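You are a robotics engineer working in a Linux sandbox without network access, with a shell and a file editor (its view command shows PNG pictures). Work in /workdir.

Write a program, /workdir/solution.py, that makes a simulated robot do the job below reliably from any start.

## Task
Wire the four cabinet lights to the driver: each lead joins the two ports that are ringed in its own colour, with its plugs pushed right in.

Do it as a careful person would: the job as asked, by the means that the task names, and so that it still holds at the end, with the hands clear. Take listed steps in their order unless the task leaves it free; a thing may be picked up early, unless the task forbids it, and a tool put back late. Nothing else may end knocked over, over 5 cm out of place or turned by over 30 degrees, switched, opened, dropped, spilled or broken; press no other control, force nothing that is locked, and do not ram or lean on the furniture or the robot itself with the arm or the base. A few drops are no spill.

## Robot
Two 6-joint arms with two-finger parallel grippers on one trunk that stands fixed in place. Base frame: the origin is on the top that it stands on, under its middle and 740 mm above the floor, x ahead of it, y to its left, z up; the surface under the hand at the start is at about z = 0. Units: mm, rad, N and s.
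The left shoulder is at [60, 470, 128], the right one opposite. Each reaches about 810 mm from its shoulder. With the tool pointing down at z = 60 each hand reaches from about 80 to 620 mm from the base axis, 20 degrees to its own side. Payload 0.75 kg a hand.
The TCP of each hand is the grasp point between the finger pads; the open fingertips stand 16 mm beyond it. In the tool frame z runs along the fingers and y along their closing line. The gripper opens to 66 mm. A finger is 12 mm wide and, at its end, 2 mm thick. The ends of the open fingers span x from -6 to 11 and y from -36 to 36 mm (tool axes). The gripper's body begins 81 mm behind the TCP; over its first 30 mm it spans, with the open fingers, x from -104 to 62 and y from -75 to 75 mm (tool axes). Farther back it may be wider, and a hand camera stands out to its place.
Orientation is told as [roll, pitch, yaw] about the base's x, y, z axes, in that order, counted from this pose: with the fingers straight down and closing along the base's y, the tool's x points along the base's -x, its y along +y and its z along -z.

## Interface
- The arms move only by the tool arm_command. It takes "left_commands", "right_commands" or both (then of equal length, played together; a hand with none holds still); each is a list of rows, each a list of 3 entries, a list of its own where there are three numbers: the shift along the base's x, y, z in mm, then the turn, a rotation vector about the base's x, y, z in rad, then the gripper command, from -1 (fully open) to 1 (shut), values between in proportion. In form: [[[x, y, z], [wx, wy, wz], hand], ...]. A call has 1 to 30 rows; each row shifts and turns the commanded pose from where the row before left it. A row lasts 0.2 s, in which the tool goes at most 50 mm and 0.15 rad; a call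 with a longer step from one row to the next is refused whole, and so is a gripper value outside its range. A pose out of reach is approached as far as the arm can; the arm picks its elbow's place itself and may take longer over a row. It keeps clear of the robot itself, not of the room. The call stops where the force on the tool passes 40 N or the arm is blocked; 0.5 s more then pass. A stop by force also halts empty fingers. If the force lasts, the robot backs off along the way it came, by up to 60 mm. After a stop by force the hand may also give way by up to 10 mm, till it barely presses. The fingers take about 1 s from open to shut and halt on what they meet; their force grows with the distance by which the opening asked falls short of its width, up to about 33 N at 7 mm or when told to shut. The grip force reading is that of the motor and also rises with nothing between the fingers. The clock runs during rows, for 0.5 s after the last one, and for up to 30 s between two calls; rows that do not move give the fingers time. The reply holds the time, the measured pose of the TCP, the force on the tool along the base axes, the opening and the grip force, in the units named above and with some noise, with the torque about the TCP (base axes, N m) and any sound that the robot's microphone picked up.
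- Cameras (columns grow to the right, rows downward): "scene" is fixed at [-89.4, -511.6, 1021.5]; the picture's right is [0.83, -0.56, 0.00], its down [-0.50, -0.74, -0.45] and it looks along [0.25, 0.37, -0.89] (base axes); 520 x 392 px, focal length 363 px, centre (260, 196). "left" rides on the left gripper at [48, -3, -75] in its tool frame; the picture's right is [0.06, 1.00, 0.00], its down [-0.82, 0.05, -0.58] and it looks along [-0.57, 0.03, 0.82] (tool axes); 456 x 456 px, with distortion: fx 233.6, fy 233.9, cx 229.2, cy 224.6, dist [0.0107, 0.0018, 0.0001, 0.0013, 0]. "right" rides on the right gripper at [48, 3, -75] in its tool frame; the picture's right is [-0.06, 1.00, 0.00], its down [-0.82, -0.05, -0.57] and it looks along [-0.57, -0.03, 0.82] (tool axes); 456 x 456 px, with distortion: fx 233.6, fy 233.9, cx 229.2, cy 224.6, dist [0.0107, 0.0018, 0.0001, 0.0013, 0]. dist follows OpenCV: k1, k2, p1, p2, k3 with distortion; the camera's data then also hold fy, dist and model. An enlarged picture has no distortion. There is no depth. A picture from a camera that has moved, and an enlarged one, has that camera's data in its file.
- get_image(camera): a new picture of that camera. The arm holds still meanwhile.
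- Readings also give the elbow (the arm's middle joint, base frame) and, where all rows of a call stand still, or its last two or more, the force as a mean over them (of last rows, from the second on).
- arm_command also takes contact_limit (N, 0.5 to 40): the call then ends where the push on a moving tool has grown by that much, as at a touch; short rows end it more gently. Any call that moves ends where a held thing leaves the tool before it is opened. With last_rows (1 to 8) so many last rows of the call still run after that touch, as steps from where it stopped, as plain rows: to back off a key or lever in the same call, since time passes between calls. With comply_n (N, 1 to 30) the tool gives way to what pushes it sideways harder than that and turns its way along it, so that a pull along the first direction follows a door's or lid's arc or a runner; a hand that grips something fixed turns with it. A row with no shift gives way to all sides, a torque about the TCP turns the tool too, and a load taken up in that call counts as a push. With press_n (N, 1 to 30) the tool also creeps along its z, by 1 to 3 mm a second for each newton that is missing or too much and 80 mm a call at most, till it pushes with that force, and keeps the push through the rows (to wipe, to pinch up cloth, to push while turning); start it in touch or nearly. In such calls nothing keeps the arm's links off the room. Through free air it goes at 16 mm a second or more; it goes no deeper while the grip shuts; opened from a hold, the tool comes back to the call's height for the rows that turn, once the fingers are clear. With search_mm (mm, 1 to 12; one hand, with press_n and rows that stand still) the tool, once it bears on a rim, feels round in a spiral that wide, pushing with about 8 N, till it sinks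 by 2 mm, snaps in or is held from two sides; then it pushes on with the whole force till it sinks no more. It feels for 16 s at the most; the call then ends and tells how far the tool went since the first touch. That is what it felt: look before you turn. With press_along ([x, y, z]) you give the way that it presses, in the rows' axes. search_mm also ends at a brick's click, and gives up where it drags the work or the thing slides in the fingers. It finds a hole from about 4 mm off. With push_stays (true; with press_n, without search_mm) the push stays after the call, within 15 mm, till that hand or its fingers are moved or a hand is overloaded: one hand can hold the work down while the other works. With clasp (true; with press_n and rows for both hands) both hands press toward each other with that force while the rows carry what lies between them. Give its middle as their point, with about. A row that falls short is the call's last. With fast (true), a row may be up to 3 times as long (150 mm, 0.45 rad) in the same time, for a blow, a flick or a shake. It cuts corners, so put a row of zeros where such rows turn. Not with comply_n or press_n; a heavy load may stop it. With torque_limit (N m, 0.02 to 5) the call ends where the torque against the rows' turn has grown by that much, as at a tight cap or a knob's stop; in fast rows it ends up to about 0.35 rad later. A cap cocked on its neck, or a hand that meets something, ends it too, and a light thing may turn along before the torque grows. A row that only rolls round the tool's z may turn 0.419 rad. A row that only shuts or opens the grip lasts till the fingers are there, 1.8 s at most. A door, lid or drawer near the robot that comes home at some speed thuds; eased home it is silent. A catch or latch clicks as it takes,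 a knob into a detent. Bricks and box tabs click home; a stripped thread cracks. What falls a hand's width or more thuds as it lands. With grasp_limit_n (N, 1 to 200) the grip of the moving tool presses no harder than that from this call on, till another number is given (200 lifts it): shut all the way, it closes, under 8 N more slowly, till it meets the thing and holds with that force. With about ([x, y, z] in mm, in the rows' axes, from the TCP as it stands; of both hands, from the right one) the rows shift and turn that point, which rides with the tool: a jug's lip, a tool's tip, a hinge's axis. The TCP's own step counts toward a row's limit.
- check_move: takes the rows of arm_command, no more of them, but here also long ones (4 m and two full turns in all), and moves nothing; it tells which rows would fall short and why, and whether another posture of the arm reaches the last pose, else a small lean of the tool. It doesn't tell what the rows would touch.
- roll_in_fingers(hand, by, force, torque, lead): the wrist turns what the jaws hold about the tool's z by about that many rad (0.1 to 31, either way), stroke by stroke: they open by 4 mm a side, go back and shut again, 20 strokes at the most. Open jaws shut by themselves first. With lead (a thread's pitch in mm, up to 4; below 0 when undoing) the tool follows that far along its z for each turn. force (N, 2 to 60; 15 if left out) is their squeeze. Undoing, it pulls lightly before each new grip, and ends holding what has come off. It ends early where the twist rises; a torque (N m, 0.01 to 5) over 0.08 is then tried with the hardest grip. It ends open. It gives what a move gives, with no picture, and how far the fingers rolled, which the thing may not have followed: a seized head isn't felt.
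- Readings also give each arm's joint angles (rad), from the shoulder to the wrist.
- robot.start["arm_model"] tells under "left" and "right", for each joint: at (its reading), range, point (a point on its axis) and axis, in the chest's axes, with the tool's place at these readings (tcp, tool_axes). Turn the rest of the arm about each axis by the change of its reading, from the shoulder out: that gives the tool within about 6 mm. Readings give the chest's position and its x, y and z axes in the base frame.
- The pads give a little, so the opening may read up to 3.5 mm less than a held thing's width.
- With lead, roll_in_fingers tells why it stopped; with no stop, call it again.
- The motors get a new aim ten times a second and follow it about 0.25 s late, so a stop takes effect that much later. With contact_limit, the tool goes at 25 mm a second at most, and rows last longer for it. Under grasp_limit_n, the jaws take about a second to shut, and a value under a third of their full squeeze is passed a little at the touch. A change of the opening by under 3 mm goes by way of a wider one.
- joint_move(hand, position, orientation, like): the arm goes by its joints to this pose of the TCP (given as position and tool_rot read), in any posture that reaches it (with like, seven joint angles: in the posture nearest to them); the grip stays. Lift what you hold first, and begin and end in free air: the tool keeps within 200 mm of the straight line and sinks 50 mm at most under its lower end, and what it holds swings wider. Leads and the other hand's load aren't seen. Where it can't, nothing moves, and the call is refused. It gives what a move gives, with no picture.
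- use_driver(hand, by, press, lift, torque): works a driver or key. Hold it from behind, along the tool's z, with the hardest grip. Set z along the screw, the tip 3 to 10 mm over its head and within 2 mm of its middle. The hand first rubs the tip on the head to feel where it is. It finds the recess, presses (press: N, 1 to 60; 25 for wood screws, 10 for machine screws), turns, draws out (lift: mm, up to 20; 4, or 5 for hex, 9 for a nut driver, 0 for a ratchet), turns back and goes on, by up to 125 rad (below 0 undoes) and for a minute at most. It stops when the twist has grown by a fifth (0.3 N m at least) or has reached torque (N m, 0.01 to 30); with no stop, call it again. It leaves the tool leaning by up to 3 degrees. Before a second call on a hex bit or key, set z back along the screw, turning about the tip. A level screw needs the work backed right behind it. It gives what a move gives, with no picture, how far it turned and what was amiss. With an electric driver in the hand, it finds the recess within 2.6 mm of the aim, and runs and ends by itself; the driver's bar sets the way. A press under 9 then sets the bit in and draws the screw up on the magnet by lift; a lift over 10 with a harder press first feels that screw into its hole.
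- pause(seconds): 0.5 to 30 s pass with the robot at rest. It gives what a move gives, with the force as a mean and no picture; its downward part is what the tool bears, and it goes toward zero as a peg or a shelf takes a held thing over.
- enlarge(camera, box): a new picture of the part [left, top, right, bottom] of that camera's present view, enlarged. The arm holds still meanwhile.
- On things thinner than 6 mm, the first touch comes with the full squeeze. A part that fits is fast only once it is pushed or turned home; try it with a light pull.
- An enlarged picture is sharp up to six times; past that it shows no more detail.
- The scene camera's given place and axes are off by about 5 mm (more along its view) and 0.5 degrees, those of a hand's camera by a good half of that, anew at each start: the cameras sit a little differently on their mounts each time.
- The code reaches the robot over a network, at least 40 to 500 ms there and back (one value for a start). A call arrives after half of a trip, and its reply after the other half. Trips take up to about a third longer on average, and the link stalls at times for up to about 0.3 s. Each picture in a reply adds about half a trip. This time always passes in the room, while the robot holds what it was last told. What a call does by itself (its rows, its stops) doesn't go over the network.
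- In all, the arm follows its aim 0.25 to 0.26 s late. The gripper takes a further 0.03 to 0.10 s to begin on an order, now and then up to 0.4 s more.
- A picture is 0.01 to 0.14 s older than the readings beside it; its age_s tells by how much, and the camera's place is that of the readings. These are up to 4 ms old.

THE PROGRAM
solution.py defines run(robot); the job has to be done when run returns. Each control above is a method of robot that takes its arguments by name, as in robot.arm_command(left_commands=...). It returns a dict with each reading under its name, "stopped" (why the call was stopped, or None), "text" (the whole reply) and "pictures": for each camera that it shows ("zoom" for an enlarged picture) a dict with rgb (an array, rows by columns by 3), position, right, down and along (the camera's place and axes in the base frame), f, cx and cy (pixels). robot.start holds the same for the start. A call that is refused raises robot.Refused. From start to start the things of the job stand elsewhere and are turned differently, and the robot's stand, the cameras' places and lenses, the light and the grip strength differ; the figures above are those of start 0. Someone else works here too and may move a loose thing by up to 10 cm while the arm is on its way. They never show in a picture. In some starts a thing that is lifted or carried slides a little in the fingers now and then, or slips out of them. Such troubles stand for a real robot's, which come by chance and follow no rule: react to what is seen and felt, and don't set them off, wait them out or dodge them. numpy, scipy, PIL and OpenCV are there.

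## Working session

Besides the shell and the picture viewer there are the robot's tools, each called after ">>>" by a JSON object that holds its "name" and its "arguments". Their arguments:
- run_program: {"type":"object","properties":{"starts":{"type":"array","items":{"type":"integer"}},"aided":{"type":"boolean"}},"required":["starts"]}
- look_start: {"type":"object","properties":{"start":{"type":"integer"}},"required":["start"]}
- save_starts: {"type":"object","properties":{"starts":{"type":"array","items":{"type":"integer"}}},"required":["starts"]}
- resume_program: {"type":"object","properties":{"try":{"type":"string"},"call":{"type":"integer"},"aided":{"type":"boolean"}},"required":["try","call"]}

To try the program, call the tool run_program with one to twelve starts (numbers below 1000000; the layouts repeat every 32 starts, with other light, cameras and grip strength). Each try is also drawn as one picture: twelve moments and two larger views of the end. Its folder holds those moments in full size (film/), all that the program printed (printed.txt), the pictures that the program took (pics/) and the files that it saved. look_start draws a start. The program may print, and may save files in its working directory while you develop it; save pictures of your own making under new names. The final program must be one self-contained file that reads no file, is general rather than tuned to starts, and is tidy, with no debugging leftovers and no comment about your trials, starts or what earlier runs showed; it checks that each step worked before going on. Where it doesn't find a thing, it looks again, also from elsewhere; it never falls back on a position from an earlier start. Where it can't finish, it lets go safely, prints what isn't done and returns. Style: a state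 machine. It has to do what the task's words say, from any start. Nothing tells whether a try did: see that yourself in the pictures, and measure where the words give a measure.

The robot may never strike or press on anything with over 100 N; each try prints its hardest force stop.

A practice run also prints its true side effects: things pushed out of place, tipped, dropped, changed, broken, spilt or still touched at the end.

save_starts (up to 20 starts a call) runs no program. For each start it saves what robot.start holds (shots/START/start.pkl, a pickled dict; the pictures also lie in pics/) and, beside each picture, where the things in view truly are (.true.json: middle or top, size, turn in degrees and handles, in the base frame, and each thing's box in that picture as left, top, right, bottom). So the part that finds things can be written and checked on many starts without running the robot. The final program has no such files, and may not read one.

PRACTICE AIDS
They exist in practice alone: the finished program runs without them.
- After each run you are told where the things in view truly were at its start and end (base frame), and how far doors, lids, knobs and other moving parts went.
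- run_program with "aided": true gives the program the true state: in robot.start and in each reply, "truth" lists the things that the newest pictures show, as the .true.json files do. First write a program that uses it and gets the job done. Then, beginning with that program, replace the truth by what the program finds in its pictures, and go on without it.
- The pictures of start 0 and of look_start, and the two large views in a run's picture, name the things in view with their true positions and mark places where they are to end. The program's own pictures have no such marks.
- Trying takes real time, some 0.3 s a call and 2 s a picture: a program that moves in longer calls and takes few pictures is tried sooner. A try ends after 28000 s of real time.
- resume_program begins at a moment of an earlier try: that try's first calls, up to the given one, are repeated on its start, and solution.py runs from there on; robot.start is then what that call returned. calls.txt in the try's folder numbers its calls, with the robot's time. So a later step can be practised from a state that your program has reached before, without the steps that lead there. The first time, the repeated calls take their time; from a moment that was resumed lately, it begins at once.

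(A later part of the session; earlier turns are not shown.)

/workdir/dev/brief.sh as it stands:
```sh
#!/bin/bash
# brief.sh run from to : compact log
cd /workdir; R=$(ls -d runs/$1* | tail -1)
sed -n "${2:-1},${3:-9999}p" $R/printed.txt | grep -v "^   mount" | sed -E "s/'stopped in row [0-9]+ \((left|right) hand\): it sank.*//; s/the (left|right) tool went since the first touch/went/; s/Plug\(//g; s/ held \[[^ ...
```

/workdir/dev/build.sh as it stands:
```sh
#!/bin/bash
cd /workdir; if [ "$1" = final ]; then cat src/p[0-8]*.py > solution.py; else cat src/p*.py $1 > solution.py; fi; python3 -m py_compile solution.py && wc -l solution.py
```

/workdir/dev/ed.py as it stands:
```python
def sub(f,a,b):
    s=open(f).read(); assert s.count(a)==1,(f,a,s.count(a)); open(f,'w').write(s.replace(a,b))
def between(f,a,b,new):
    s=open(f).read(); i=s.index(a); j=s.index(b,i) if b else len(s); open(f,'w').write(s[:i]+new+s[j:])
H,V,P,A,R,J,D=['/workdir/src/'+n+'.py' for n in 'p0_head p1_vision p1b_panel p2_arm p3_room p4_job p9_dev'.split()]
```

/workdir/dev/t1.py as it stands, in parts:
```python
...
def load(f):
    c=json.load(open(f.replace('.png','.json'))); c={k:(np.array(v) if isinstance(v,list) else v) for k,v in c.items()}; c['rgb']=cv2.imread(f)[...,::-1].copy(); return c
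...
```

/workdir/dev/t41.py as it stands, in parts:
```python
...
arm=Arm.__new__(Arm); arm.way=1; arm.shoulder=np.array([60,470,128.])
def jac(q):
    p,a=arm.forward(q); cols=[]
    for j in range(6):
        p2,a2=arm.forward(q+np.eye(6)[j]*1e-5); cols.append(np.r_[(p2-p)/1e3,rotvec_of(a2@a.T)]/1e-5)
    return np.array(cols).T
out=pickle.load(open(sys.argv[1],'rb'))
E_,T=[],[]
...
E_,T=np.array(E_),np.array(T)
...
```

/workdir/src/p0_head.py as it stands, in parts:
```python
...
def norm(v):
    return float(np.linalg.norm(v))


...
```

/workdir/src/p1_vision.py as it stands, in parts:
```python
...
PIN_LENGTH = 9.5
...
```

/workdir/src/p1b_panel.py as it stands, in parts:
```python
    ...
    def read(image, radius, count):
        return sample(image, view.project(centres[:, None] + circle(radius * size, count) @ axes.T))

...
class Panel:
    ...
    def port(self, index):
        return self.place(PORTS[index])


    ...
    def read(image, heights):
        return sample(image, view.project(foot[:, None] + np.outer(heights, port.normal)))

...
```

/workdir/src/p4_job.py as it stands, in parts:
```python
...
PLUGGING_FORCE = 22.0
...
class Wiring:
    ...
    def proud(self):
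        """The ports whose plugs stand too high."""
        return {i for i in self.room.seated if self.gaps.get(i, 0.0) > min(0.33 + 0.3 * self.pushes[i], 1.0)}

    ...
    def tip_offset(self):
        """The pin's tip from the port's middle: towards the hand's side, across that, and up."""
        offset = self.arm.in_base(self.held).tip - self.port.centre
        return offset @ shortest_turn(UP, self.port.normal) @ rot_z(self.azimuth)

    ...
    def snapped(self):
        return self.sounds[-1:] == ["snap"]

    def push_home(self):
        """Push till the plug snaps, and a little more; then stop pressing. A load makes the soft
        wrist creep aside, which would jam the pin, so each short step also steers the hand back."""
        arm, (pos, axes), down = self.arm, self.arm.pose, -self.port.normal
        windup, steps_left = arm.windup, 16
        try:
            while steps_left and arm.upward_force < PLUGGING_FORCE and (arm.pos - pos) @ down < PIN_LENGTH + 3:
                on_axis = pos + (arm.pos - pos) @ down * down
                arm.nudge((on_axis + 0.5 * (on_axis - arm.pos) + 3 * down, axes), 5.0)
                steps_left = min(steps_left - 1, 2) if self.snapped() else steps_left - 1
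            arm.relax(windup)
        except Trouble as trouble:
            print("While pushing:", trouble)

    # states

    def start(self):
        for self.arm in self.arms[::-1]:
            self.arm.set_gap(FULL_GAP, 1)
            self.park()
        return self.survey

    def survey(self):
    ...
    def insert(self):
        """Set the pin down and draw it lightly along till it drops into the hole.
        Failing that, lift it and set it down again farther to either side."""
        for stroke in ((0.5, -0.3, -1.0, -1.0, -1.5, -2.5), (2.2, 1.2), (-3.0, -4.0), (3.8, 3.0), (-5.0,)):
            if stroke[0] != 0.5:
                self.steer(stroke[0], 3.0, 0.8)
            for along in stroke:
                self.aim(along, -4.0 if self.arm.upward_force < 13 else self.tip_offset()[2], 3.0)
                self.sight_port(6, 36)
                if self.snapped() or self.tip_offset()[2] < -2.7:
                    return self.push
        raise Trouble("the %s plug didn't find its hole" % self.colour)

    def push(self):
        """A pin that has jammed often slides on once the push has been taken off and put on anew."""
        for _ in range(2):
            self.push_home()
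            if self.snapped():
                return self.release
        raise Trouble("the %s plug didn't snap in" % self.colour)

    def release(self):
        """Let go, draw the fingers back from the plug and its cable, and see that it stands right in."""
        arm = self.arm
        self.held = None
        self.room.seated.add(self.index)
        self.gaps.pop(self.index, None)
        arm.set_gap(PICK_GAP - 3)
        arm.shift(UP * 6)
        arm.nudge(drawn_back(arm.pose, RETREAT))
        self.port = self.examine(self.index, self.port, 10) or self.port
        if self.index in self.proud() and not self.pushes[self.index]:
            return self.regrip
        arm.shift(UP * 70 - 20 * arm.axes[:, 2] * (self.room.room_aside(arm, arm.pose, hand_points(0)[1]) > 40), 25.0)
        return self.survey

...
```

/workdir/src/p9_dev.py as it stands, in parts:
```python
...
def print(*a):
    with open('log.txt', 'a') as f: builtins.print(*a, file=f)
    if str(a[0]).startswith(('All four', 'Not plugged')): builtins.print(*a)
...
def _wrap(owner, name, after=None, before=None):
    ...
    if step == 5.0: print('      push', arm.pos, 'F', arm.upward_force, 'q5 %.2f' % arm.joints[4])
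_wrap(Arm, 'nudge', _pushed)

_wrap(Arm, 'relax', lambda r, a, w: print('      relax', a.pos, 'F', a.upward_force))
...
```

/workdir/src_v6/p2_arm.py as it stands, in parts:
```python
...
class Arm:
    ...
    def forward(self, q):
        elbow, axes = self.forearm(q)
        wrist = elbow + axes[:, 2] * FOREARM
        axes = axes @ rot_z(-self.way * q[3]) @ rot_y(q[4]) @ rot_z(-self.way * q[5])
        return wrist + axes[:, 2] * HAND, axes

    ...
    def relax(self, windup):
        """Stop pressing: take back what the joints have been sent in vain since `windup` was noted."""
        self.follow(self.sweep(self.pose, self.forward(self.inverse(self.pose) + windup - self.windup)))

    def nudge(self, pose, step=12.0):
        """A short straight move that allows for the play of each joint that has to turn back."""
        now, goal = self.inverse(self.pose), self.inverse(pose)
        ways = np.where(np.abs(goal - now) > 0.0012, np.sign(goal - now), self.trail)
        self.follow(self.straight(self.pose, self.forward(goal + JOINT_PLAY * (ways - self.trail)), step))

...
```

```bash
cd /workdir; python3 dev/t41.py $(ls runs/031*/stiff.pkl) | tail -26 | head -4; python3 - <<'E'
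import pickle,re,glob
for o in pickle.load(open(glob.glob('/workdir/runs/031*/stiff.pkl')[0],'rb')): print(o[2], o[3], re.search(r'left_mean force: (.*)',o[5])[1], o[4], re.search(r'left_position: (.*)',o[5])[1])
E
```

```text
5 6.4 -0.04 0.116
[ 6.092 39.423  9.501  5.868 13.349 -4.393 -0.385  1.911  1.324 -0.425 -0.346  0.028]
[2.335 3.57  1.825 0.129 0.116 0.095]
[3.271 7.92  3.141 0.726 1.367 1.21 ]
[ 0.937  0.496  1.719  1.325  0.796 -1.93 ] [-1.  -1.1  3.1] [-1.11, -0.18, 3.51] [-0.09 -0.12 -0.03] [259.3, -35.8, 71.6]
[ 0.937  0.494  1.724  1.335  0.794 -1.939] [5.3 2.3 6.7] [5.74, 2.0, 6.71] [ 0.13  0.08 -0.14] [259.4, -35.5, 71.8]
[ 0.937  0.496  1.723  1.335  0.792 -1.934] [-2.8 -6.6  1.8] [-1.77, -5.35, 1.78] [-0.17  0.02 -0.04] [259.5, -36.0, 71.6]
[ 0.937  0.494  1.724  1.333  0.792 -1.934] [-1.  -0.5  5. ] [-0.35, 0.36, 3.64] [0.03 0.06 0.2 ] [259.4, -35.7, 71.7]
[ 0.937  0.494  1.724  1.333  0.792 -1.934] [-3.4  3.5  7.2] [-4.02, 4.77, 7.28] [-0.05  0.06  0.19] [259.4, -35.7, 71.7]
[ 0.937  0.494  1.723  1.332  0.794 -1.934] [ 0.9 -2.9 -0.2] [-0.4, -2.43, -0.2] [-0.26  0.14 -0.05] [259.4, -35.7, 71.7]
[ 0.937  0.494  1.723  1.33   0.792 -1.936] [0.5 0.4 5.1] [0.07, -0.53, 4.9] [ 0.04 -0.1  -0.02] [259.3, -35.6, 71.7]
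[ 0.937  0.494  1.726  1.342  0.792 -1.939] [-1.7 -1.   2.7] [1.35, -2.97, 4.68] [-0.31 -0.03 -0.01] [259.5, -35.6, 71.8]
[ 0.937  0.494  1.724  1.335  0.794 -1.937] [-5.5  5.7  2.5] [-5.26, 4.27, 2.47] [-0.15 -0.08  0.08] [259.4, -35.7, 71.7]
[ 0.937  0.494  1.724  1.335  0.794 -1.939] [ 1.5 -1.8  5.3] [1.07, -1.04, 5.25] [0.06 0.01 0.01] [259.4, -35.6, 71.7]
[ 0.934  0.496  1.737  1.379  0.792 -1.939] [-1.1  5.7  4. ] [-0.99, 5.13, 4.08] [ 0.28 -0.05  0.08] [260.5, -35.4, 71.8]
[ 0.941  0.49   1.721  1.306  0.789 -1.939] [ 1.1 -8.4  3.9] [1.33, -7.97, 3.87] [-0.31  0.26  0.11] [258.8, -35.1, 71.4]
[ 0.939  0.492  1.726  1.326  0.791 -1.937] [ 0.3 -1.5  3.7] [0.27, -2.1, 3.77] [ 0.   -0.18  0.01] [259.3, -35.0, 71.5]
[ 0.934  0.496  1.726  1.34   0.799 -1.944] [ 0.8 -6.2  0.8] [1.41, -6.2, 1.42] [-0.07 -0.14  0.22] [259.8, -34.8, 71.7]
[ 0.939  0.49   1.728  1.335  0.787 -1.939] [0.5 3.1 6.5] [-0.31, 3.47, 6.52] [ 0.05  0.31 -0.19] [259.5, -35.0, 71.4]
[ 0.939  0.49   1.728  1.332  0.787 -1.936] [-3.9  2.7  2. ] [-3.68, 1.38, 2.03] [-0.17 -0.14  0.14] [259.5, -35.0, 71.5]
[ 0.939  0.492  1.728  1.332  0.785 -1.899] [-4.5  0.   1.5] [-2.16, -0.15, 1.41] [-0.18 -0.26  0.13] [259.9, -35.1, 71.5]
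[ 0.939  0.492  1.728  1.33   0.791 -1.96 ] [-0.5 -0.4  3.3] [-0.59, -0.92, 3.37] [-0.03  0.16  0.19] [259.1, -34.8, 71.6]
[ 0.937  0.492  1.726  1.33   0.789 -1.939] [ 1.2 -1.9  4.3] [-0.84, -0.42, 2.83] [-0.01 -0.02 -0.18] [259.4, -34.8, 71.6]
```

```bash
cd /workdir; cat >> dev/t41.py <<'E'
print('-----')
MF=[np.array(eval(re.search(r'left_mean force: (.*)',o[5])[1])) for o in out]
def res(x):
    return np.ravel([(-np.linalg.solve(jac(o[1]).T,x[:6]*(o[0]-o[1])))[:3]+x[6:]-F for o,F in zip(out,MF)])
s=least_squares(res,np.r_[80,200,200,20,20,10,np.zeros(3)]); print(s.x); print(s.fun.reshape(-1,3).std(0))
print(np.sqrt(np.diag(np.linalg.inv(s.jac.T@s.jac)))[:6])
J=jac(out[0][1])
for j,a in enumerate([0.03, 0.008, 0.008, 0.06, 0.025, 0.04]):
    p,m=out[1+3*j],out[2+3*j]
    dx=(arm.forward(p[0])[0]-arm.forward(m[0])[0])-(arm.forward(p[1])[0]-arm.forward(m[1])[0])
    print(j,'dF',MF[1+3*j]-MF[2+3*j],'unit torque ->',-np.linalg.solve(J.T,np.eye(6)[j])[:3],'de',(p[0]-p[1])-(m[0]-m[1]),'dx',dx)
E
python3 dev/t41.py $(ls runs/031*/stiff.pkl) | sed -n '/-----/,$p'
```

```text
-----
[ 76.623 149.768 103.21  -12.163  81.986 -35.139   1.325  -2.439   2.46 ]
[1.622 2.058 1.53 ]
[ 9.916 23.792 11.677  8.563 17.978 11.333]
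0 dF [7.51 7.35 4.93] unit torque -> [1.855 1.36  0.   ] de [ 0.061  0.001 -0.002 -0.003 -0.002  0.006] dx [-30.243 -12.462  -0.2  ]
1 dF [-3.62  7.2   7.48] unit torque -> [-1.547  2.11   1.966] de [ 0.001  0.015  0.001 -0.001 -0.002  0.   ] dx [-0.533  0.726 -8.413]
2 dF [ 6.61 -7.24  2.21] unit torque -> [ 2.805 -3.826  0.605] de [ 0.001  0.     0.014 -0.006  0.     0.001] dx [-2.862  3.667 -5.394]
3 dF [-2.32 13.1   0.21] unit torque -> [ 1.958 -1.076  2.449] de [ 0.007 -0.003 -0.018  0.046 -0.003  0.   ] dx [  0.839 -10.188  12.853]
4 dF [ 1.72 -9.67 -5.1 ] unit torque -> [-1.744 -0.638 -0.625] de [ 0.004 -0.004  0.003 -0.004  0.037  0.004] dx [-9.743  1.206  2.621]
5 dF [-1.57  0.77 -1.96] unit torque -> [-1.205  2.702 -3.495] de [-0.001  0.     0.    -0.     0.005  0.017] dx [-0.8  0.3  0.1]
```

```bash
cd /workdir; dev/brief.sh 028_start22 62 146 | grep -v "^ push"; echo; dev/brief.sh 028_start29 172 240
```

```text
 grip ang 36 ahead 5 q1.00 True
== carry t112 pic24 left yellow 5
 grip ang 33 ahead 4 q0.92 True
== align t122 pic25 left yellow 5
 port [322 29 31] q0.89 off along 7 across 1 h 43 az 60 ang 33 ahead 4 q0.92
 port [321 28 34 ] q0.89 off along -1 across 0 h 18 az 60 ang 33 ahead 4 q0.77
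 port [322 29 34] q0.85 off along -1 across 0 h 3 az 60 ang 33 ahead 4 q0.88
 port [322 28 34] q0.89 off along -0 across 0 h 3 az 60 ang 33 ahead 4 q0.88
 port [322 29 34] q0.89 off along -1 across -0 h 4 az 60 ang 33 ahead 4 q0.90
== insert t137 pic30 left yellow 5
 port [322 28 34] q0.74 off along -0 across 0 h -1 az 60 ang 33 ahead 4 q0.88
 port [322 28 34] q0.78 off along -0 across 0 h -2 az 60 ang 33 ahead 4 q1.00
 port [322 28 34] q0.70 off along -1 across 0 h -3 az 60 ang 33 ahead 4 q1.00
== push t143 pic33 left yellow 5
 relax [324 32 56] F 4.9
 relax [324 31 53] F 2.4
Setback: the yellow plug didn't snap in
== recover t162 pic33 left yellow 5
 grip ang 27 ahead 2 q0.77 True
== carry t164 pic34 left yellow 5
 grip ang 29 ahead 2 q0.76 True
== align t171 pic35 left yellow 5
 port [322 30 32] q0.96 off along -2 across -0 h 24 az 30 ang 29 ahead 2 q0.76
 port [323 30 33] q0.91 off along -3 across -0 h 19 az 30 ang 29 ahead 2 q0.81
 port [323 31 33] q0.63 off along -0 across -0 h 1 az 30 ang 29 ahead 2 q0.66
 port [323 31 33] q0.67 off along -0 across -1 h 3 az 30 ang 29 ahead 2 q0.69
 port [323 31 33] q0.65 off along 0 across -0 h 2 az 30 ang 29 ahead 2 q0.67
== insert t182 pic40 left yellow 5
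 port [322 30 34 ] q0.59 off along 0 across 1 h -1 az 30 ang 29 ahead 2 q0.67
 port [323 31 34] q0.63 off along 0 across 0 h -1 az 30 ang 29 ahead 2 q0.74
 port [323 31 34 ] q0.56 off along -0 across -0 h -2 az 30 ang 29 ahead 2 q0.70
 port [323 31 33] q0.52 off along 0 across -0 h -2 az 30 ang 29 ahead 2 q0.75
 port [322 30 33] q0.67 off along 0 across -0 h -2 az 30 ang 29 ahead 2 q0.75
 port [322 31 33] q0.57 off along -0 across -0 h -2 az 30 ang 29 ahead 2 q0.67
 port [322 30 33] q0.54 off along 0 across -0 h -1 az 30 ang 29 ahead 2 q0.67
 port [322 30 33] q0.61 off along 1 across -0 h -1 az 30 ang 29 ahead 2 q0.68
 port [323 31 34 ] q0.67 off along -3 across -2 h 3 az 30 ang 29 ahead 2 q0.73
 port [323 31 33] q0.72 off along -3 across -0 h -2 az 30 ang 29 ahead 2 q0.72
 port [323 31 34 ] q0.70 off along 3 across -0 h -1 az 30 ang 29 ahead 2 q0.74
 port [322 31 33] q0.50 off along 3 across -0 h -1 az 30 ang 29 ahead 2 q0.69
 port [323 31 34 ] q0.67 off along -8 across -0 h 0 az 30 ang 29 ahead 2 q0.69
Setback: the yellow plug didn't find its hole
== recover t229 pic53 left yellow 5
 grip ang 29 ahead 2 q0.72 True
== carry t232 pic54 left yellow 5
 grip ang 29 ahead 2 q0.74 True
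== align t237 pic55 left yellow 5
 port [322 30 32] q1.00 off along 3 across -2 h 51 az 50 ang 29 ahead 2 q0.74
 port [322 30 34] q0.80 off along -2 across 0 h 19 az 50 ang 29 ahead 2 q0.77
 port [322 30 34] q0.72 off along -1 across -0 h 4 az 50 ang 29 ahead 2 q0.67
 port [322 30 34] q0.69 off along -0 across 0 h 2 az 50 ang 29 ahead 2 q0.70
== insert t248 pic59 left yellow 5
 port [322 29 34] q0.59 off along 0 across 1 h -2 az 50 ang 29 ahead 2 q0.70
 port [321 29 34] q0.63 off along -0 across -1 h -1 az 50 ang 29 ahead 2 q0.72
 port [322 29 34] q0.57 off along -0 across -1 h -1 az 50 ang 29 ahead 2 q0.74
 port [321 29 34] q0.57 off along -0 across -1 h -1 az 50 ang 29 ahead 2 q0.74
 port [322 29 34] q0.57 off along -0 across -1 h -1 az 50 ang 29 ahead 2 q0.68
 port [322 30 34] q0.61 off along -0 across -1 h -2 az 50 ang 29 ahead 2 q0.68
 port [322 30 34] q0.67 off along 0 across -1 h 1 az 50 ang 29 ahead 2 q0.68
 port [322 29 34] q0.52 off along 0 across 0 h -2 az 50 ang 29 ahead 2 q0.70
 port [322 29 34] q0.67 off along -6 across -0 h 1 az 50 ang 29 ahead 2 q0.64
 port [322 30 34] q0.56 off along -6 across 0 h -2 az 50 ang 29 ahead 2 q0.72
 port [322 30 34 ] q0.59 off along 2 across -1 h 1 az 50 ang 29 ahead 2 q0.72
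 port [322 29 34] q0.57 off along 3 across 0 h -1 az 50 ang 29 ahead 2 q0.68
 port [322 29 34] q0.67 off along -5 across -0 h 0 az 50 ang 29 ahead 2 q0.74
Setback: the yellow plug didn't find its hole
== recover t296 pic72 left yellow 5
== lay_down t300 pic72 left yellow 5
 laid [440 99 5] brg -119 dip -0 q0.74 m0.50) left

== align t372 pic70 right green 6
 port [336 23 33] q1.00 off along -9 across 9 h 41 az -60 ang 43 ahead 6 q0.77
 port [336 19 33] q0.83 off along -3 across 2 h 19 az -60 ang 43 ahead 6 q0.65
 port [336 19 33 ] q0.74 off along 0 across 3 h 3 az -60 ang 43 ahead 6 q0.68
 port [335 19 33 ] q0.74 off along -1 across 1 h 4 az -60 ang 43 ahead 6 q0.81
 port [336 18 33] q0.76 off along -1 across 1 h 4 az -60 ang 43 ahead 6 q0.92
== insert t389 pic75 right green 6
 port [335 18 32] q0.70 off along -0 across 0 h -2 az -60 ang 43 ahead 6 q0.78
 port [335 18 32] q0.69 off along -0 across 0 h -2 az -60 ang 43 ahead 6 q0.70
 port [335 18 33 ] q0.67 off along -0 across 0 h -4 az -60 ang 43 ahead 6 q0.67
== push t397 pic78 right green 6
 push [336 10 60] F 8 q5 1.02
 push [335 12 58] F 7 q5 1.04
 push [335 12 58] F 11 q5 1.03
 push [334 13 58] F 13 q5 1.03
 push [334 13 58] F 16 q5 1.03
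 push [334 14 57] F 19 q5 1.03
 push [334 14 57] F 20 q5 1.03
 push [334 14 57] F 23 q5 1.03
 relax [334 14 57] F 5.4
 push [334 14 57] F 11 q5 1.02
 push [334 14 57] F 11 q5 1.02
 push [334 14 57] F 15 q5 1.02
 push [334 14 57 ] F 17 q5 1.03
 push [334 15 56] F 19 q5 1.03
 push [334 15 56] F 23 q5 1.03
 relax [334 14 56] F 6.2
Setback: the green plug didn't snap in
== recover t418 pic78 right green 6
 grip ang 34 ahead 4 q0.79 True
== carry t422 pic79 right green 6
 grip ang 34 ahead 4 q0.95 True
== align t428 pic80 right green 6
 port [330 19 32] q1.00 off along 3 across 8 h 35 az -40 ang 34 ahead 4 q0.95
 port [330 16 30] q0.80 off along -4 across 4 h 20 az -40 ang 34 ahead 5 q1.00
 port [329 16 30] q0.72 off along -1 across 4 h 1 az -40 ang 34 ahead 5 q0.82
 port [330 16 30] q0.72 off along -0 across 2 h 4 az -40 ang 34 ahead 5 q0.76
 port [330 16 30] q0.70 off along -0 across 5 h 7 az -40 ang 34 ahead 5 q0.76
Setback: something keeps the hand from the green port
== recover t451 pic85 right green 6
 grip ang 36 ahead 5 q0.88 True
== carry t454 pic86 right green 6
 grip ang 38 ahead 5 q0.76 True
== align t463 pic87 right green 6
 port [331 13 38] q1.00 off along -5 across -0 h 27 az -100 ang 38 ahead 5 q0.76
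 port [331 4 33] q0.70 off along -10 across 1 h 27 az -100 ang 38 ahead 5 q0.88
 port [331 5 34] q0.83 off along 0 across 0 h 19 az -100 ang 38 ahead 5 q0.75
 port [329 5 33 ] q0.69 off along -1 across 2 h 4 az -100 ang 38 ahead 5 q0.83
 port [330 5 33] q0.69 off along -0 across 1 h 2 az -100 ang 38 ahead 5 q0.77
== insert t481 pic92 right green 6
 port [329 4 32] q0.63 off along -3 across 1 h 0 az -100 ang 38 ahead 5 q0.73
 port [329 4 32] q0.67 off along -1 across -0 h -1 az -100 ang 38 ahead 5 q0.80
 port [329 5 32] q0.69 off along 0 across 0 h -2 az -100 ang 38 ahead 4 q0.68
 port [329 5 32] q0.61 off along 0 across 0 h -3 az -100 ang 38 ahead 4 q0.77
== push t491 pic96 right green 6
 push [324 -3 58] F 6 q5 0.33
 push [325 -2 57] F 10 q5 0.34
 push [325 -1 56] F 12 q5 0.33
 push [325 -1 56] F 7 q5 0.33
 push [325 -1 56] F 9 q5 0.33
 r t500 n1 [325 -3 53] F [-2 3 5] gap 11 q5 0.33 ['heard: snap']
 push [325 -3 53] F 5 q5 0.33
 push [325 -3 52] F 14 q5 0.34
 push [325 -1 51] F 17 q5 0.34
 relax [325 -1 51] F 6.1
 SEATED green off along -1 across -1 h -11.2
== release t503 pic96 right green 6
 opened [326 -1 50] F 3 23.7
 examine 6 pic97 q0.52 0.32 
```

```bash
cd /workdir; cat > dev/t42.py <<'E'
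import re,glob,sys,numpy as np
rows=[]
for R in sorted(glob.glob('/workdir/runs/%s_*'%sys.argv[1])):
    L=open(R+'/printed.txt').read().split('\n')
    H=[i for i,l in enumerate(L) if l.startswith('== ')]
    for a,b,c in zip(H,H[1:],H[2:]):
        if L[b].startswith('== push'):
            ins=[re.search(r'off along (\S+) across (\S+) h (\S+) az (\S+).* ang (\S+) ahead (\S+)',l) for l in L[a:b]]; ins=[[float(x) for x in m.groups()] for m in ins if m]
            az=np.radians(ins[-1][3]); Fm=np.array([[np.cos(az),-np.sin(az),0],[np.sin(az),np.cos(az),0],[0,0,1]])
            P=[];snap=None
            for l in L[b:c]:
                m=re.match(r'\s+push \[(.*?)\] F (\S+) q5 (\S+)',l)
                if m: P.append(([float(x) for x in m[1].split()],float(m[2]),float(m[3])))
                if 'heard: snap' in l: snap=len(P)+1
            if not P: continue
            X=(np.array([p[0] for p in P])-P[0][0])@Fm
            rows.append((snap or 99,R.split('start')[1],L[b].split()[-1],ins[-1],P[0][2],X[1:9]))
for s,st,i,ins,q5,X in sorted(rows,key=lambda r:-r[0])[:int(sys.argv[2])]:
    print('%2d %s/%s al %.1f ac %.1f h %.1f az %d sl %d q5 %.1f'%(s,st,i,*ins[:5],q5),'| al',' '.join('%.1f'%x for x in X[:,0]),'| ac',' '.join('%.1f'%x for x in X[:,1]),'| z',' '.join('%.0f'%x for x in X[:,2]))
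print(np.bincount([min(r[0],12) for r in rows]))
E
python3 dev/t42.py 028 44
```

```text
99 22/5 al -1.9 ac 0.0 h -3.4 az 60 sl 33 q5 1.1 | al -0.5 -1.2 -1.5 -1.7 -2.2 -2.4 -2.4 -2.5 | ac 0.1 0.1 0.0 0.0 -0.1 -0.1 -0.1 -0.2 | z -1 -1 -1 -2 -2 -2 -2 -2
99 25/0 al -8.1 ac 0.4 h -3.6 az 150 sl 26 q5 0.9 | al -0.7 -0.9 -0.9 -1.0 -1.1 -1.2 -1.5 -1.0 | ac 0.5 0.0 0.3 0.2 0.3 0.2 0.4 0.3 | z -3 -4 -5 -6 -6 -6 -7 -7
99 26/5 al -2.6 ac 0.0 h -3.1 az 60 sl 33 q5 1.2 | al -0.5 -1.4 -1.9 -2.5 -2.7 -2.9 -3.0 -3.1 | ac -0.2 -0.5 -0.4 -0.4 -0.5 -0.5 -0.6 -0.4 | z -1 -1 -2 -2 -2 -2 -2 -2
99 29/6 al -0.6 ac 0.3 h -4.3 az -60 sl 43 q5 1.0 | al -2.4 -2.9 -3.5 -4.2 -4.4 -4.6 -4.6 -4.6 | ac 0.5 0.3 0.2 0.2 0.7 0.9 0.9 0.5 | z -1 -2 -2 -2 -2 -3 -3 -3
 9 24/2 al -2.4 ac 0.1 h -3.2 az -80 sl 37 q5 0.6 | al -0.9 -1.0 -1.1 -0.9 -1.1 -1.1 -0.9 -0.7 | ac 0.1 -0.4 -0.4 -0.1 -0.2 -0.4 -0.5 -0.7 | z -1 -2 -2 -3 -3 -3 -4 -7
 9 26/1 al -1.4 ac 0.0 h -2.9 az 70 sl 38 q5 0.8 | al -1.8 -2.5 -2.6 -2.7 -3.1 -3.2 -3.2 -2.9 | ac -0.1 -0.3 -0.4 -0.4 -0.3 -0.3 -0.4 -0.6 | z -3 -4 -4 -4 -4 -4 -4 -6
 8 22/1 al -2.3 ac -0.1 h -3.3 az 90 sl 36 q5 0.5 | al 0.1 -0.4 -0.6 -0.8 -0.9 -0.7 -0.4 -0.4 | ac 0.0 -0.1 0.1 0.1 -0.0 -0.1 0.1 0.1 | z -1 -1 -2 -2 -2 -4 -6 -6
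 8 22/5 al -0.9 ac -0.2 h -2.8 az 90 sl 34 q5 0.6 | al -1.6 -2.6 -2.5 -2.7 -2.5 -2.4 -2.3 -2.1 | ac -0.0 -0.1 -0.0 0.2 -0.0 0.2 0.4 0.3 | z -1 -2 -2 -2 -4 -4 -6 -6
 8 22/2 al 0.6 ac 0.0 h -4.0 az -90 sl 37 q5 0.5 | al 0.2 1.3 1.1 1.0 1.1 1.1 0.5 0.7 | ac -0.1 -0.2 -0.1 -0.1 -0.2 -0.2 -0.1 -0.1 | z -0 -1 -1 -2 -2 -2 -5 -5
 8 23/2 al -1.0 ac -0.1 h -3.0 az -70 sl 42 q5 0.6 | al -3.0 -3.4 -3.4 -3.2 -3.2 -3.3 -2.6 -2.6 | ac 0.3 0.3 0.2 0.2 -0.1 -0.1 -0.1 -0.1 | z -2 -2 -2 -2 -2 -3 -6 -6
 8 24/3 al -1.1 ac 0.0 h -3.5 az -130 sl 25 q5 0.6 | al -1.4 -1.6 -1.3 -1.0 -0.9 -0.7 0.1 0.2 | ac 0.4 0.1 -0.2 -0.2 -0.3 -0.2 -0.6 -0.4 | z -1 -2 -2 -2 -2 -2 -5 -6
 8 26/0 al -1.6 ac -0.1 h -3.3 az 160 sl 33 q5 0.9 | al -0.1 -0.2 -0.2 -0.2 -0.5 -0.4 -0.6 | ac 0.1 0.2 0.2 0.2 0.5 0.4 0.5 | z -1 -3 -3 -3 -4 -4 -4
 7 22/6 al -3.9 ac 0.3 h -3.4 az -60 sl 37 q5 1.1 | al -0.1 -0.1 0.1 0.0 -0.0 0.7 0.9 1.0 | ac -0.2 -0.3 -0.3 -0.4 -0.2 -0.8 -0.5 -0.5 | z -1 -1 -2 -3 -3 -5 -6 -6
 7 24/1 al -0.3 ac 0.1 h -3.6 az 90 sl 40 q5 0.5 | al 0.2 0.7 1.3 1.7 1.5 1.3 0.9 0.7 | ac -0.1 -0.1 0.1 0.1 -0.1 -0.3 -0.3 -0.3 | z -0 -1 -1 -2 -2 -5 -6 -6
 6 23/6 al -0.5 ac 0.3 h -2.8 az -60 sl 41 q5 0.9 | al -2.7 -3.4 -3.5 -0.1 0.4 0.2 -1.2 | ac 0.4 0.3 0.2 0.2 0.2 0.3 0.5 | z -2 -2 -2 -5 -7 -7 -10
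 6 29/6 al 0.2 ac 0.2 h -3.4 az -100 sl 38 q5 0.3 | al -1.2 -2.0 -2.5 -2.5 -0.5 -0.4 -2.0 | ac 0.5 0.6 0.4 0.4 0.1 0.4 0.4 | z -1 -2 -2 -2 -5 -6 -7
 6 29/3 al -1.8 ac 0.1 h -2.9 az -150 sl 36 q5 0.7 | al -0.5 -2.7 -2.9 -2.5 1.2 -0.2 -0.5 | ac -0.1 0.3 0.0 0.1 0.1 -0.2 -0.2 | z -1 -2 -3 -3 -6 -8 -8
 6 30/7 al -0.7 ac 0.1 h -3.8 az 20 sl 37 q5 1.6 | al -0.0 -0.1 -0.1 -0.4 -0.3 0.1 0.2 | ac 0.2 0.4 0.6 0.7 0.3 0.3 0.5 | z 0 0 -0 -3 -4 -4 -4
 6 38/2 al -1.7 ac -0.0 h -2.8 az -80 sl 40 q5 0.5 | al -0.3 -2.1 -2.6 -2.7 -2.2 -2.1 -2.2 | ac 0.4 0.3 0.3 0.2 0.3 0.2 0.1 | z -2 -3 -3 -4 -6 -7 -7
 5 24/5 al 1.0 ac 0.1 h -4.1 az 60 sl 38 q5 1.1 | al 0.3 0.3 0.1 0.1 0.1 0.4 | ac 0.1 0.1 -0.1 0.0 0.0 0.1 | z -0 -1 -4 -5 -5 -5
 5 24/6 al -0.5 ac -0.1 h -4.3 az -60 sl 39 q5 1.0 | al 0.0 -0.2 -0.4 -0.5 -0.5 -0.8 | ac 0.0 0.1 -0.0 -0.1 0.1 0.1 | z -0 -0 -1 -5 -5 -5
 5 25/2 al -1.1 ac 0.3 h -3.3 az -70 sl 39 q5 0.7 | al -1.9 -2.7 -2.8 -2.7 -2.7 -2.7 | ac 0.6 0.5 0.4 0.5 0.5 0.5 | z -2 -3 -3 -6 -6 -6
 5 28/1 al 0.2 ac -0.2 h -3.8 az 90 sl 35 q5 0.6 | al -0.4 -0.5 -0.1 0.6 0.5 0.2 | ac 0.3 0.4 0.5 0.3 0.2 0.2 | z -1 -1 -2 -5 -6 -6
 5 30/2 al -1.4 ac 0.2 h -2.8 az -80 sl 42 q5 0.4 | al -0.3 0.1 -0.1 -0.4 -0.8 -0.9 | ac -0.2 -0.0 -0.4 -0.1 -0.2 -0.1 | z -1 -3 -3 -7 -7 -7
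 5 30/6 al -2.5 ac 0.0 h -3.6 az -60 sl 43 q5 0.9 | al 0.2 0.3 0.2 0.3 0.3 0.2 | ac -0.0 -0.1 -0.3 -0.1 -0.2 -0.0 | z -1 -2 -2 -6 -7 -7
 5 38/1 al -0.7 ac -0.1 h -2.9 az 90 sl 39 q5 0.7 | al 0.1 -0.6 -0.7 -0.7 -0.6 -0.5 | ac -0.1 0.2 0.1 -0.2 -0.1 -0.1 | z -2 -2 -5 -6 -6 -6
 5 38/5 al 1.1 ac 0.1 h -3.0 az 40 sl 35 q5 1.6 | al 0.0 -0.1 -0.3 -0.7 -0.5 -0.6 | ac 0.0 0.1 -0.2 0.2 -0.1 -0.0 | z -0 -2 -2 -5 -5 -5
 5 38/4 al -1.0 ac 0.2 h -2.8 az 40 sl 28 q5 1.8 | al 0.3 0.3 -0.2 -0.5 -0.3 -0.2 | ac 0.2 0.3 -0.1 0.0 -0.0 -0.1 | z -1 -2 -4 -6 -6 -6
 4 23/1 al -0.6 ac -0.1 h -3.8 az 90 sl 37 q5 0.5 | al 0.4 0.2 -0.1 -0.1 -0.2 | ac -0.3 0.0 0.1 -0.4 -0.1 | z -1 -2 -4 -5 -5
 4 23/4 al -0.2 ac 0.0 h -3.3 az 50 sl 38 q5 1.3 | al 0.1 0.2 0.2 0.2 0.2 | ac -0.0 -0.1 0.1 0.1 0.1 | z -1 -2 -6 -6 -6
 4 24/7 al -1.3 ac 0.2 h -3.7 az -60 sl 28 q5 1.2 | al -0.4 -0.3 -0.9 -1.4 -1.3 | ac -0.2 -0.7 -0.5 -0.1 -0.3 | z -1 -3 -5 -6 -6
 4 25/1 al -0.9 ac -0.2 h -3.0 az 80 sl 39 q5 0.6 | al 0.1 -0.4 -0.5 -0.5 -0.8 | ac -0.4 -0.3 -0.5 -0.5 -0.7 | z -1 -4 -6 -6 -7
 4 25/5 al -0.3 ac 0.1 h -2.7 az 50 sl 37 q5 1.2 | al 0.2 -0.0 -0.3 -0.4 -0.5 | ac -0.2 -0.6 -0.6 -0.2 -0.3 | z -2 -3 -6 -7 -7
 4 25/0 al -1.3 ac -0.2 h -3.0 az 170 sl 29 q5 1.2 | al 0.3 0.0 -0.1 -0.1 -0.4 | ac 0.2 -0.1 -0.1 -0.1 0.1 | z -1 -4 -6 -6 -6
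 4 25/4 al 0.1 ac 0.2 h -3.0 az 50 sl 30 q5 1.4 | al 0.3 0.2 -0.1 -0.4 -0.4 | ac -0.3 -0.1 0.2 -0.1 -0.3 | z -2 -4 -6 -6 -7
 4 26/5 al -0.8 ac 0.1 h -4.7 az 40 sl 46 q5 1.4 | al -0.1 -0.2 -0.4 -0.4 -0.6 | ac -0.1 -0.2 -0.3 -0.5 -0.5 | z 0 -0 -4 -5 -5
 4 26/7 al -2.2 ac 0.0 h -3.1 az -50 sl 28 q5 1.6 | al -0.1 -0.1 -0.5 -0.4 -0.2 | ac 0.7 0.5 0.7 0.9 1.0 | z -2 -3 -7 -7 -7
 4 28/2 al -1.1 ac 0.1 h -3.0 az -80 sl 40 q5 0.6 | al 0.2 -0.1 -0.2 -0.2 -0.2 | ac 0.3 -0.1 0.1 0.0 0.1 | z -1 -4 -6 -6 -6
 4 28/6 al -0.9 ac -0.5 h -4.3 az -50 sl 34 q5 1.3 | al 0.1 -0.0 -0.4 -0.3 -0.5 | ac 0.2 0.3 0.5 0.4 0.5 | z -1 -2 -5 -5 -5
 4 28/3 al -0.6 ac -0.2 h -3.4 az -160 sl 40 q5 0.8 | al -0.4 -0.4 -0.7 -0.6 -0.6 | ac -0.1 0.0 0.1 0.1 0.0 | z -1 -2 -5 -5 -6
 4 29/1 al -0.4 ac 0.1 h -3.5 az 70 sl 37 q5 0.8 | al -0.8 -1.2 -1.0 -1.1 -0.7 | ac -0.2 -0.0 -0.1 0.1 0.1 | z -1 -2 -4 -6 -6
 4 29/5 al 0.9 ac -0.1 h -3.0 az 60 sl 36 q5 1.1 | al 0.1 0.1 -0.1 -0.2 -0.4 | ac -0.0 0.1 0.2 0.1 -0.3 | z -1 -3 -5 -5 -5
 4 29/0 al -2.5 ac -0.1 h -3.1 az 170 sl 43 q5 1.0 | al -0.3 0.1 -0.1 0.1 0.2 | ac -0.2 -0.3 0.2 0.2 0.2 | z -1 -2 -6 -6 -6
 4 30/5 al 1.1 ac 0.2 h -3.0 az 50 sl 33 q5 1.3 | al 0.2 -0.3 -0.3 -0.1 -0.1 | ac 0.1 0.2 0.2 0.0 0.0 | z -1 -4 -5 -5 -5
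[ 0  0  5 41 26  9  5  2  6  2  0  0  4]
```

```bash
cd /workdir; PYTHONPATH=dev python3 - <<'E'
from ed import *
between(J,'    def push_home(self):','    # states','''    def push_home(self, start):
        """Push till the plug snaps, and a little more; then stop pressing. A load makes the soft arm creep
        aside, which tilts and jams the pin, so each short step also steers back to the line through `start`."""
        arm, (pos, axes), down = self.arm, start, -self.port.normal
        windup, steps_left = arm.windup, 28
        try:
            while steps_left and arm.upward_force < PLUGGING_FORCE and (arm.pos - pos) @ down < PIN_LENGTH + 3:
                back = pos + (arm.pos - pos) @ down * down - arm.pos
                arm.nudge((arm.pos + 1.5 * back + np.clip(2.4 - norm(back), 0.6, 1.8) * down, axes), 5.0)
                steps_left = min(steps_left - 1, 4) if self.snapped() else steps_left - 1
            arm.relax(windup)
        except Trouble as trouble:
            print("While pushing:", trouble)

''')
sub(J,'''        for _ in range(2):
            self.push_home()
''','''        start = self.arm.pose
        for _ in range(2):
            self.push_home(start)
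''')
sub(J,'''        self.push_home()
        return self.release''','''        self.push_home(arm.pose)
        return self.release''')
sub(J,'''                if self.snapped() or self.tip_offset()[2] < -2.7:
''','''                if self.snapped() or (self.tip_offset()[2] < -2.7 and norm(self.tip_offset()[:2]) < 5):
''')
sub(J,'''        if self.index in self.proud() and not self.pushes[self.index]:
''','''        if 0.12 < self.gaps.get(self.index, 0.0) < np.inf and not self.pushes[self.index]:
''')
sub(D,"_wrap(Arm, 'nudge', _pushed)","_wrap(Arm, 'nudge', _pushed)\n_wrap(Wiring, 'push_home', before=lambda w, s: print('      from', s[0]))")
E
dev/build.sh
```

```text
1808 solution.py
```

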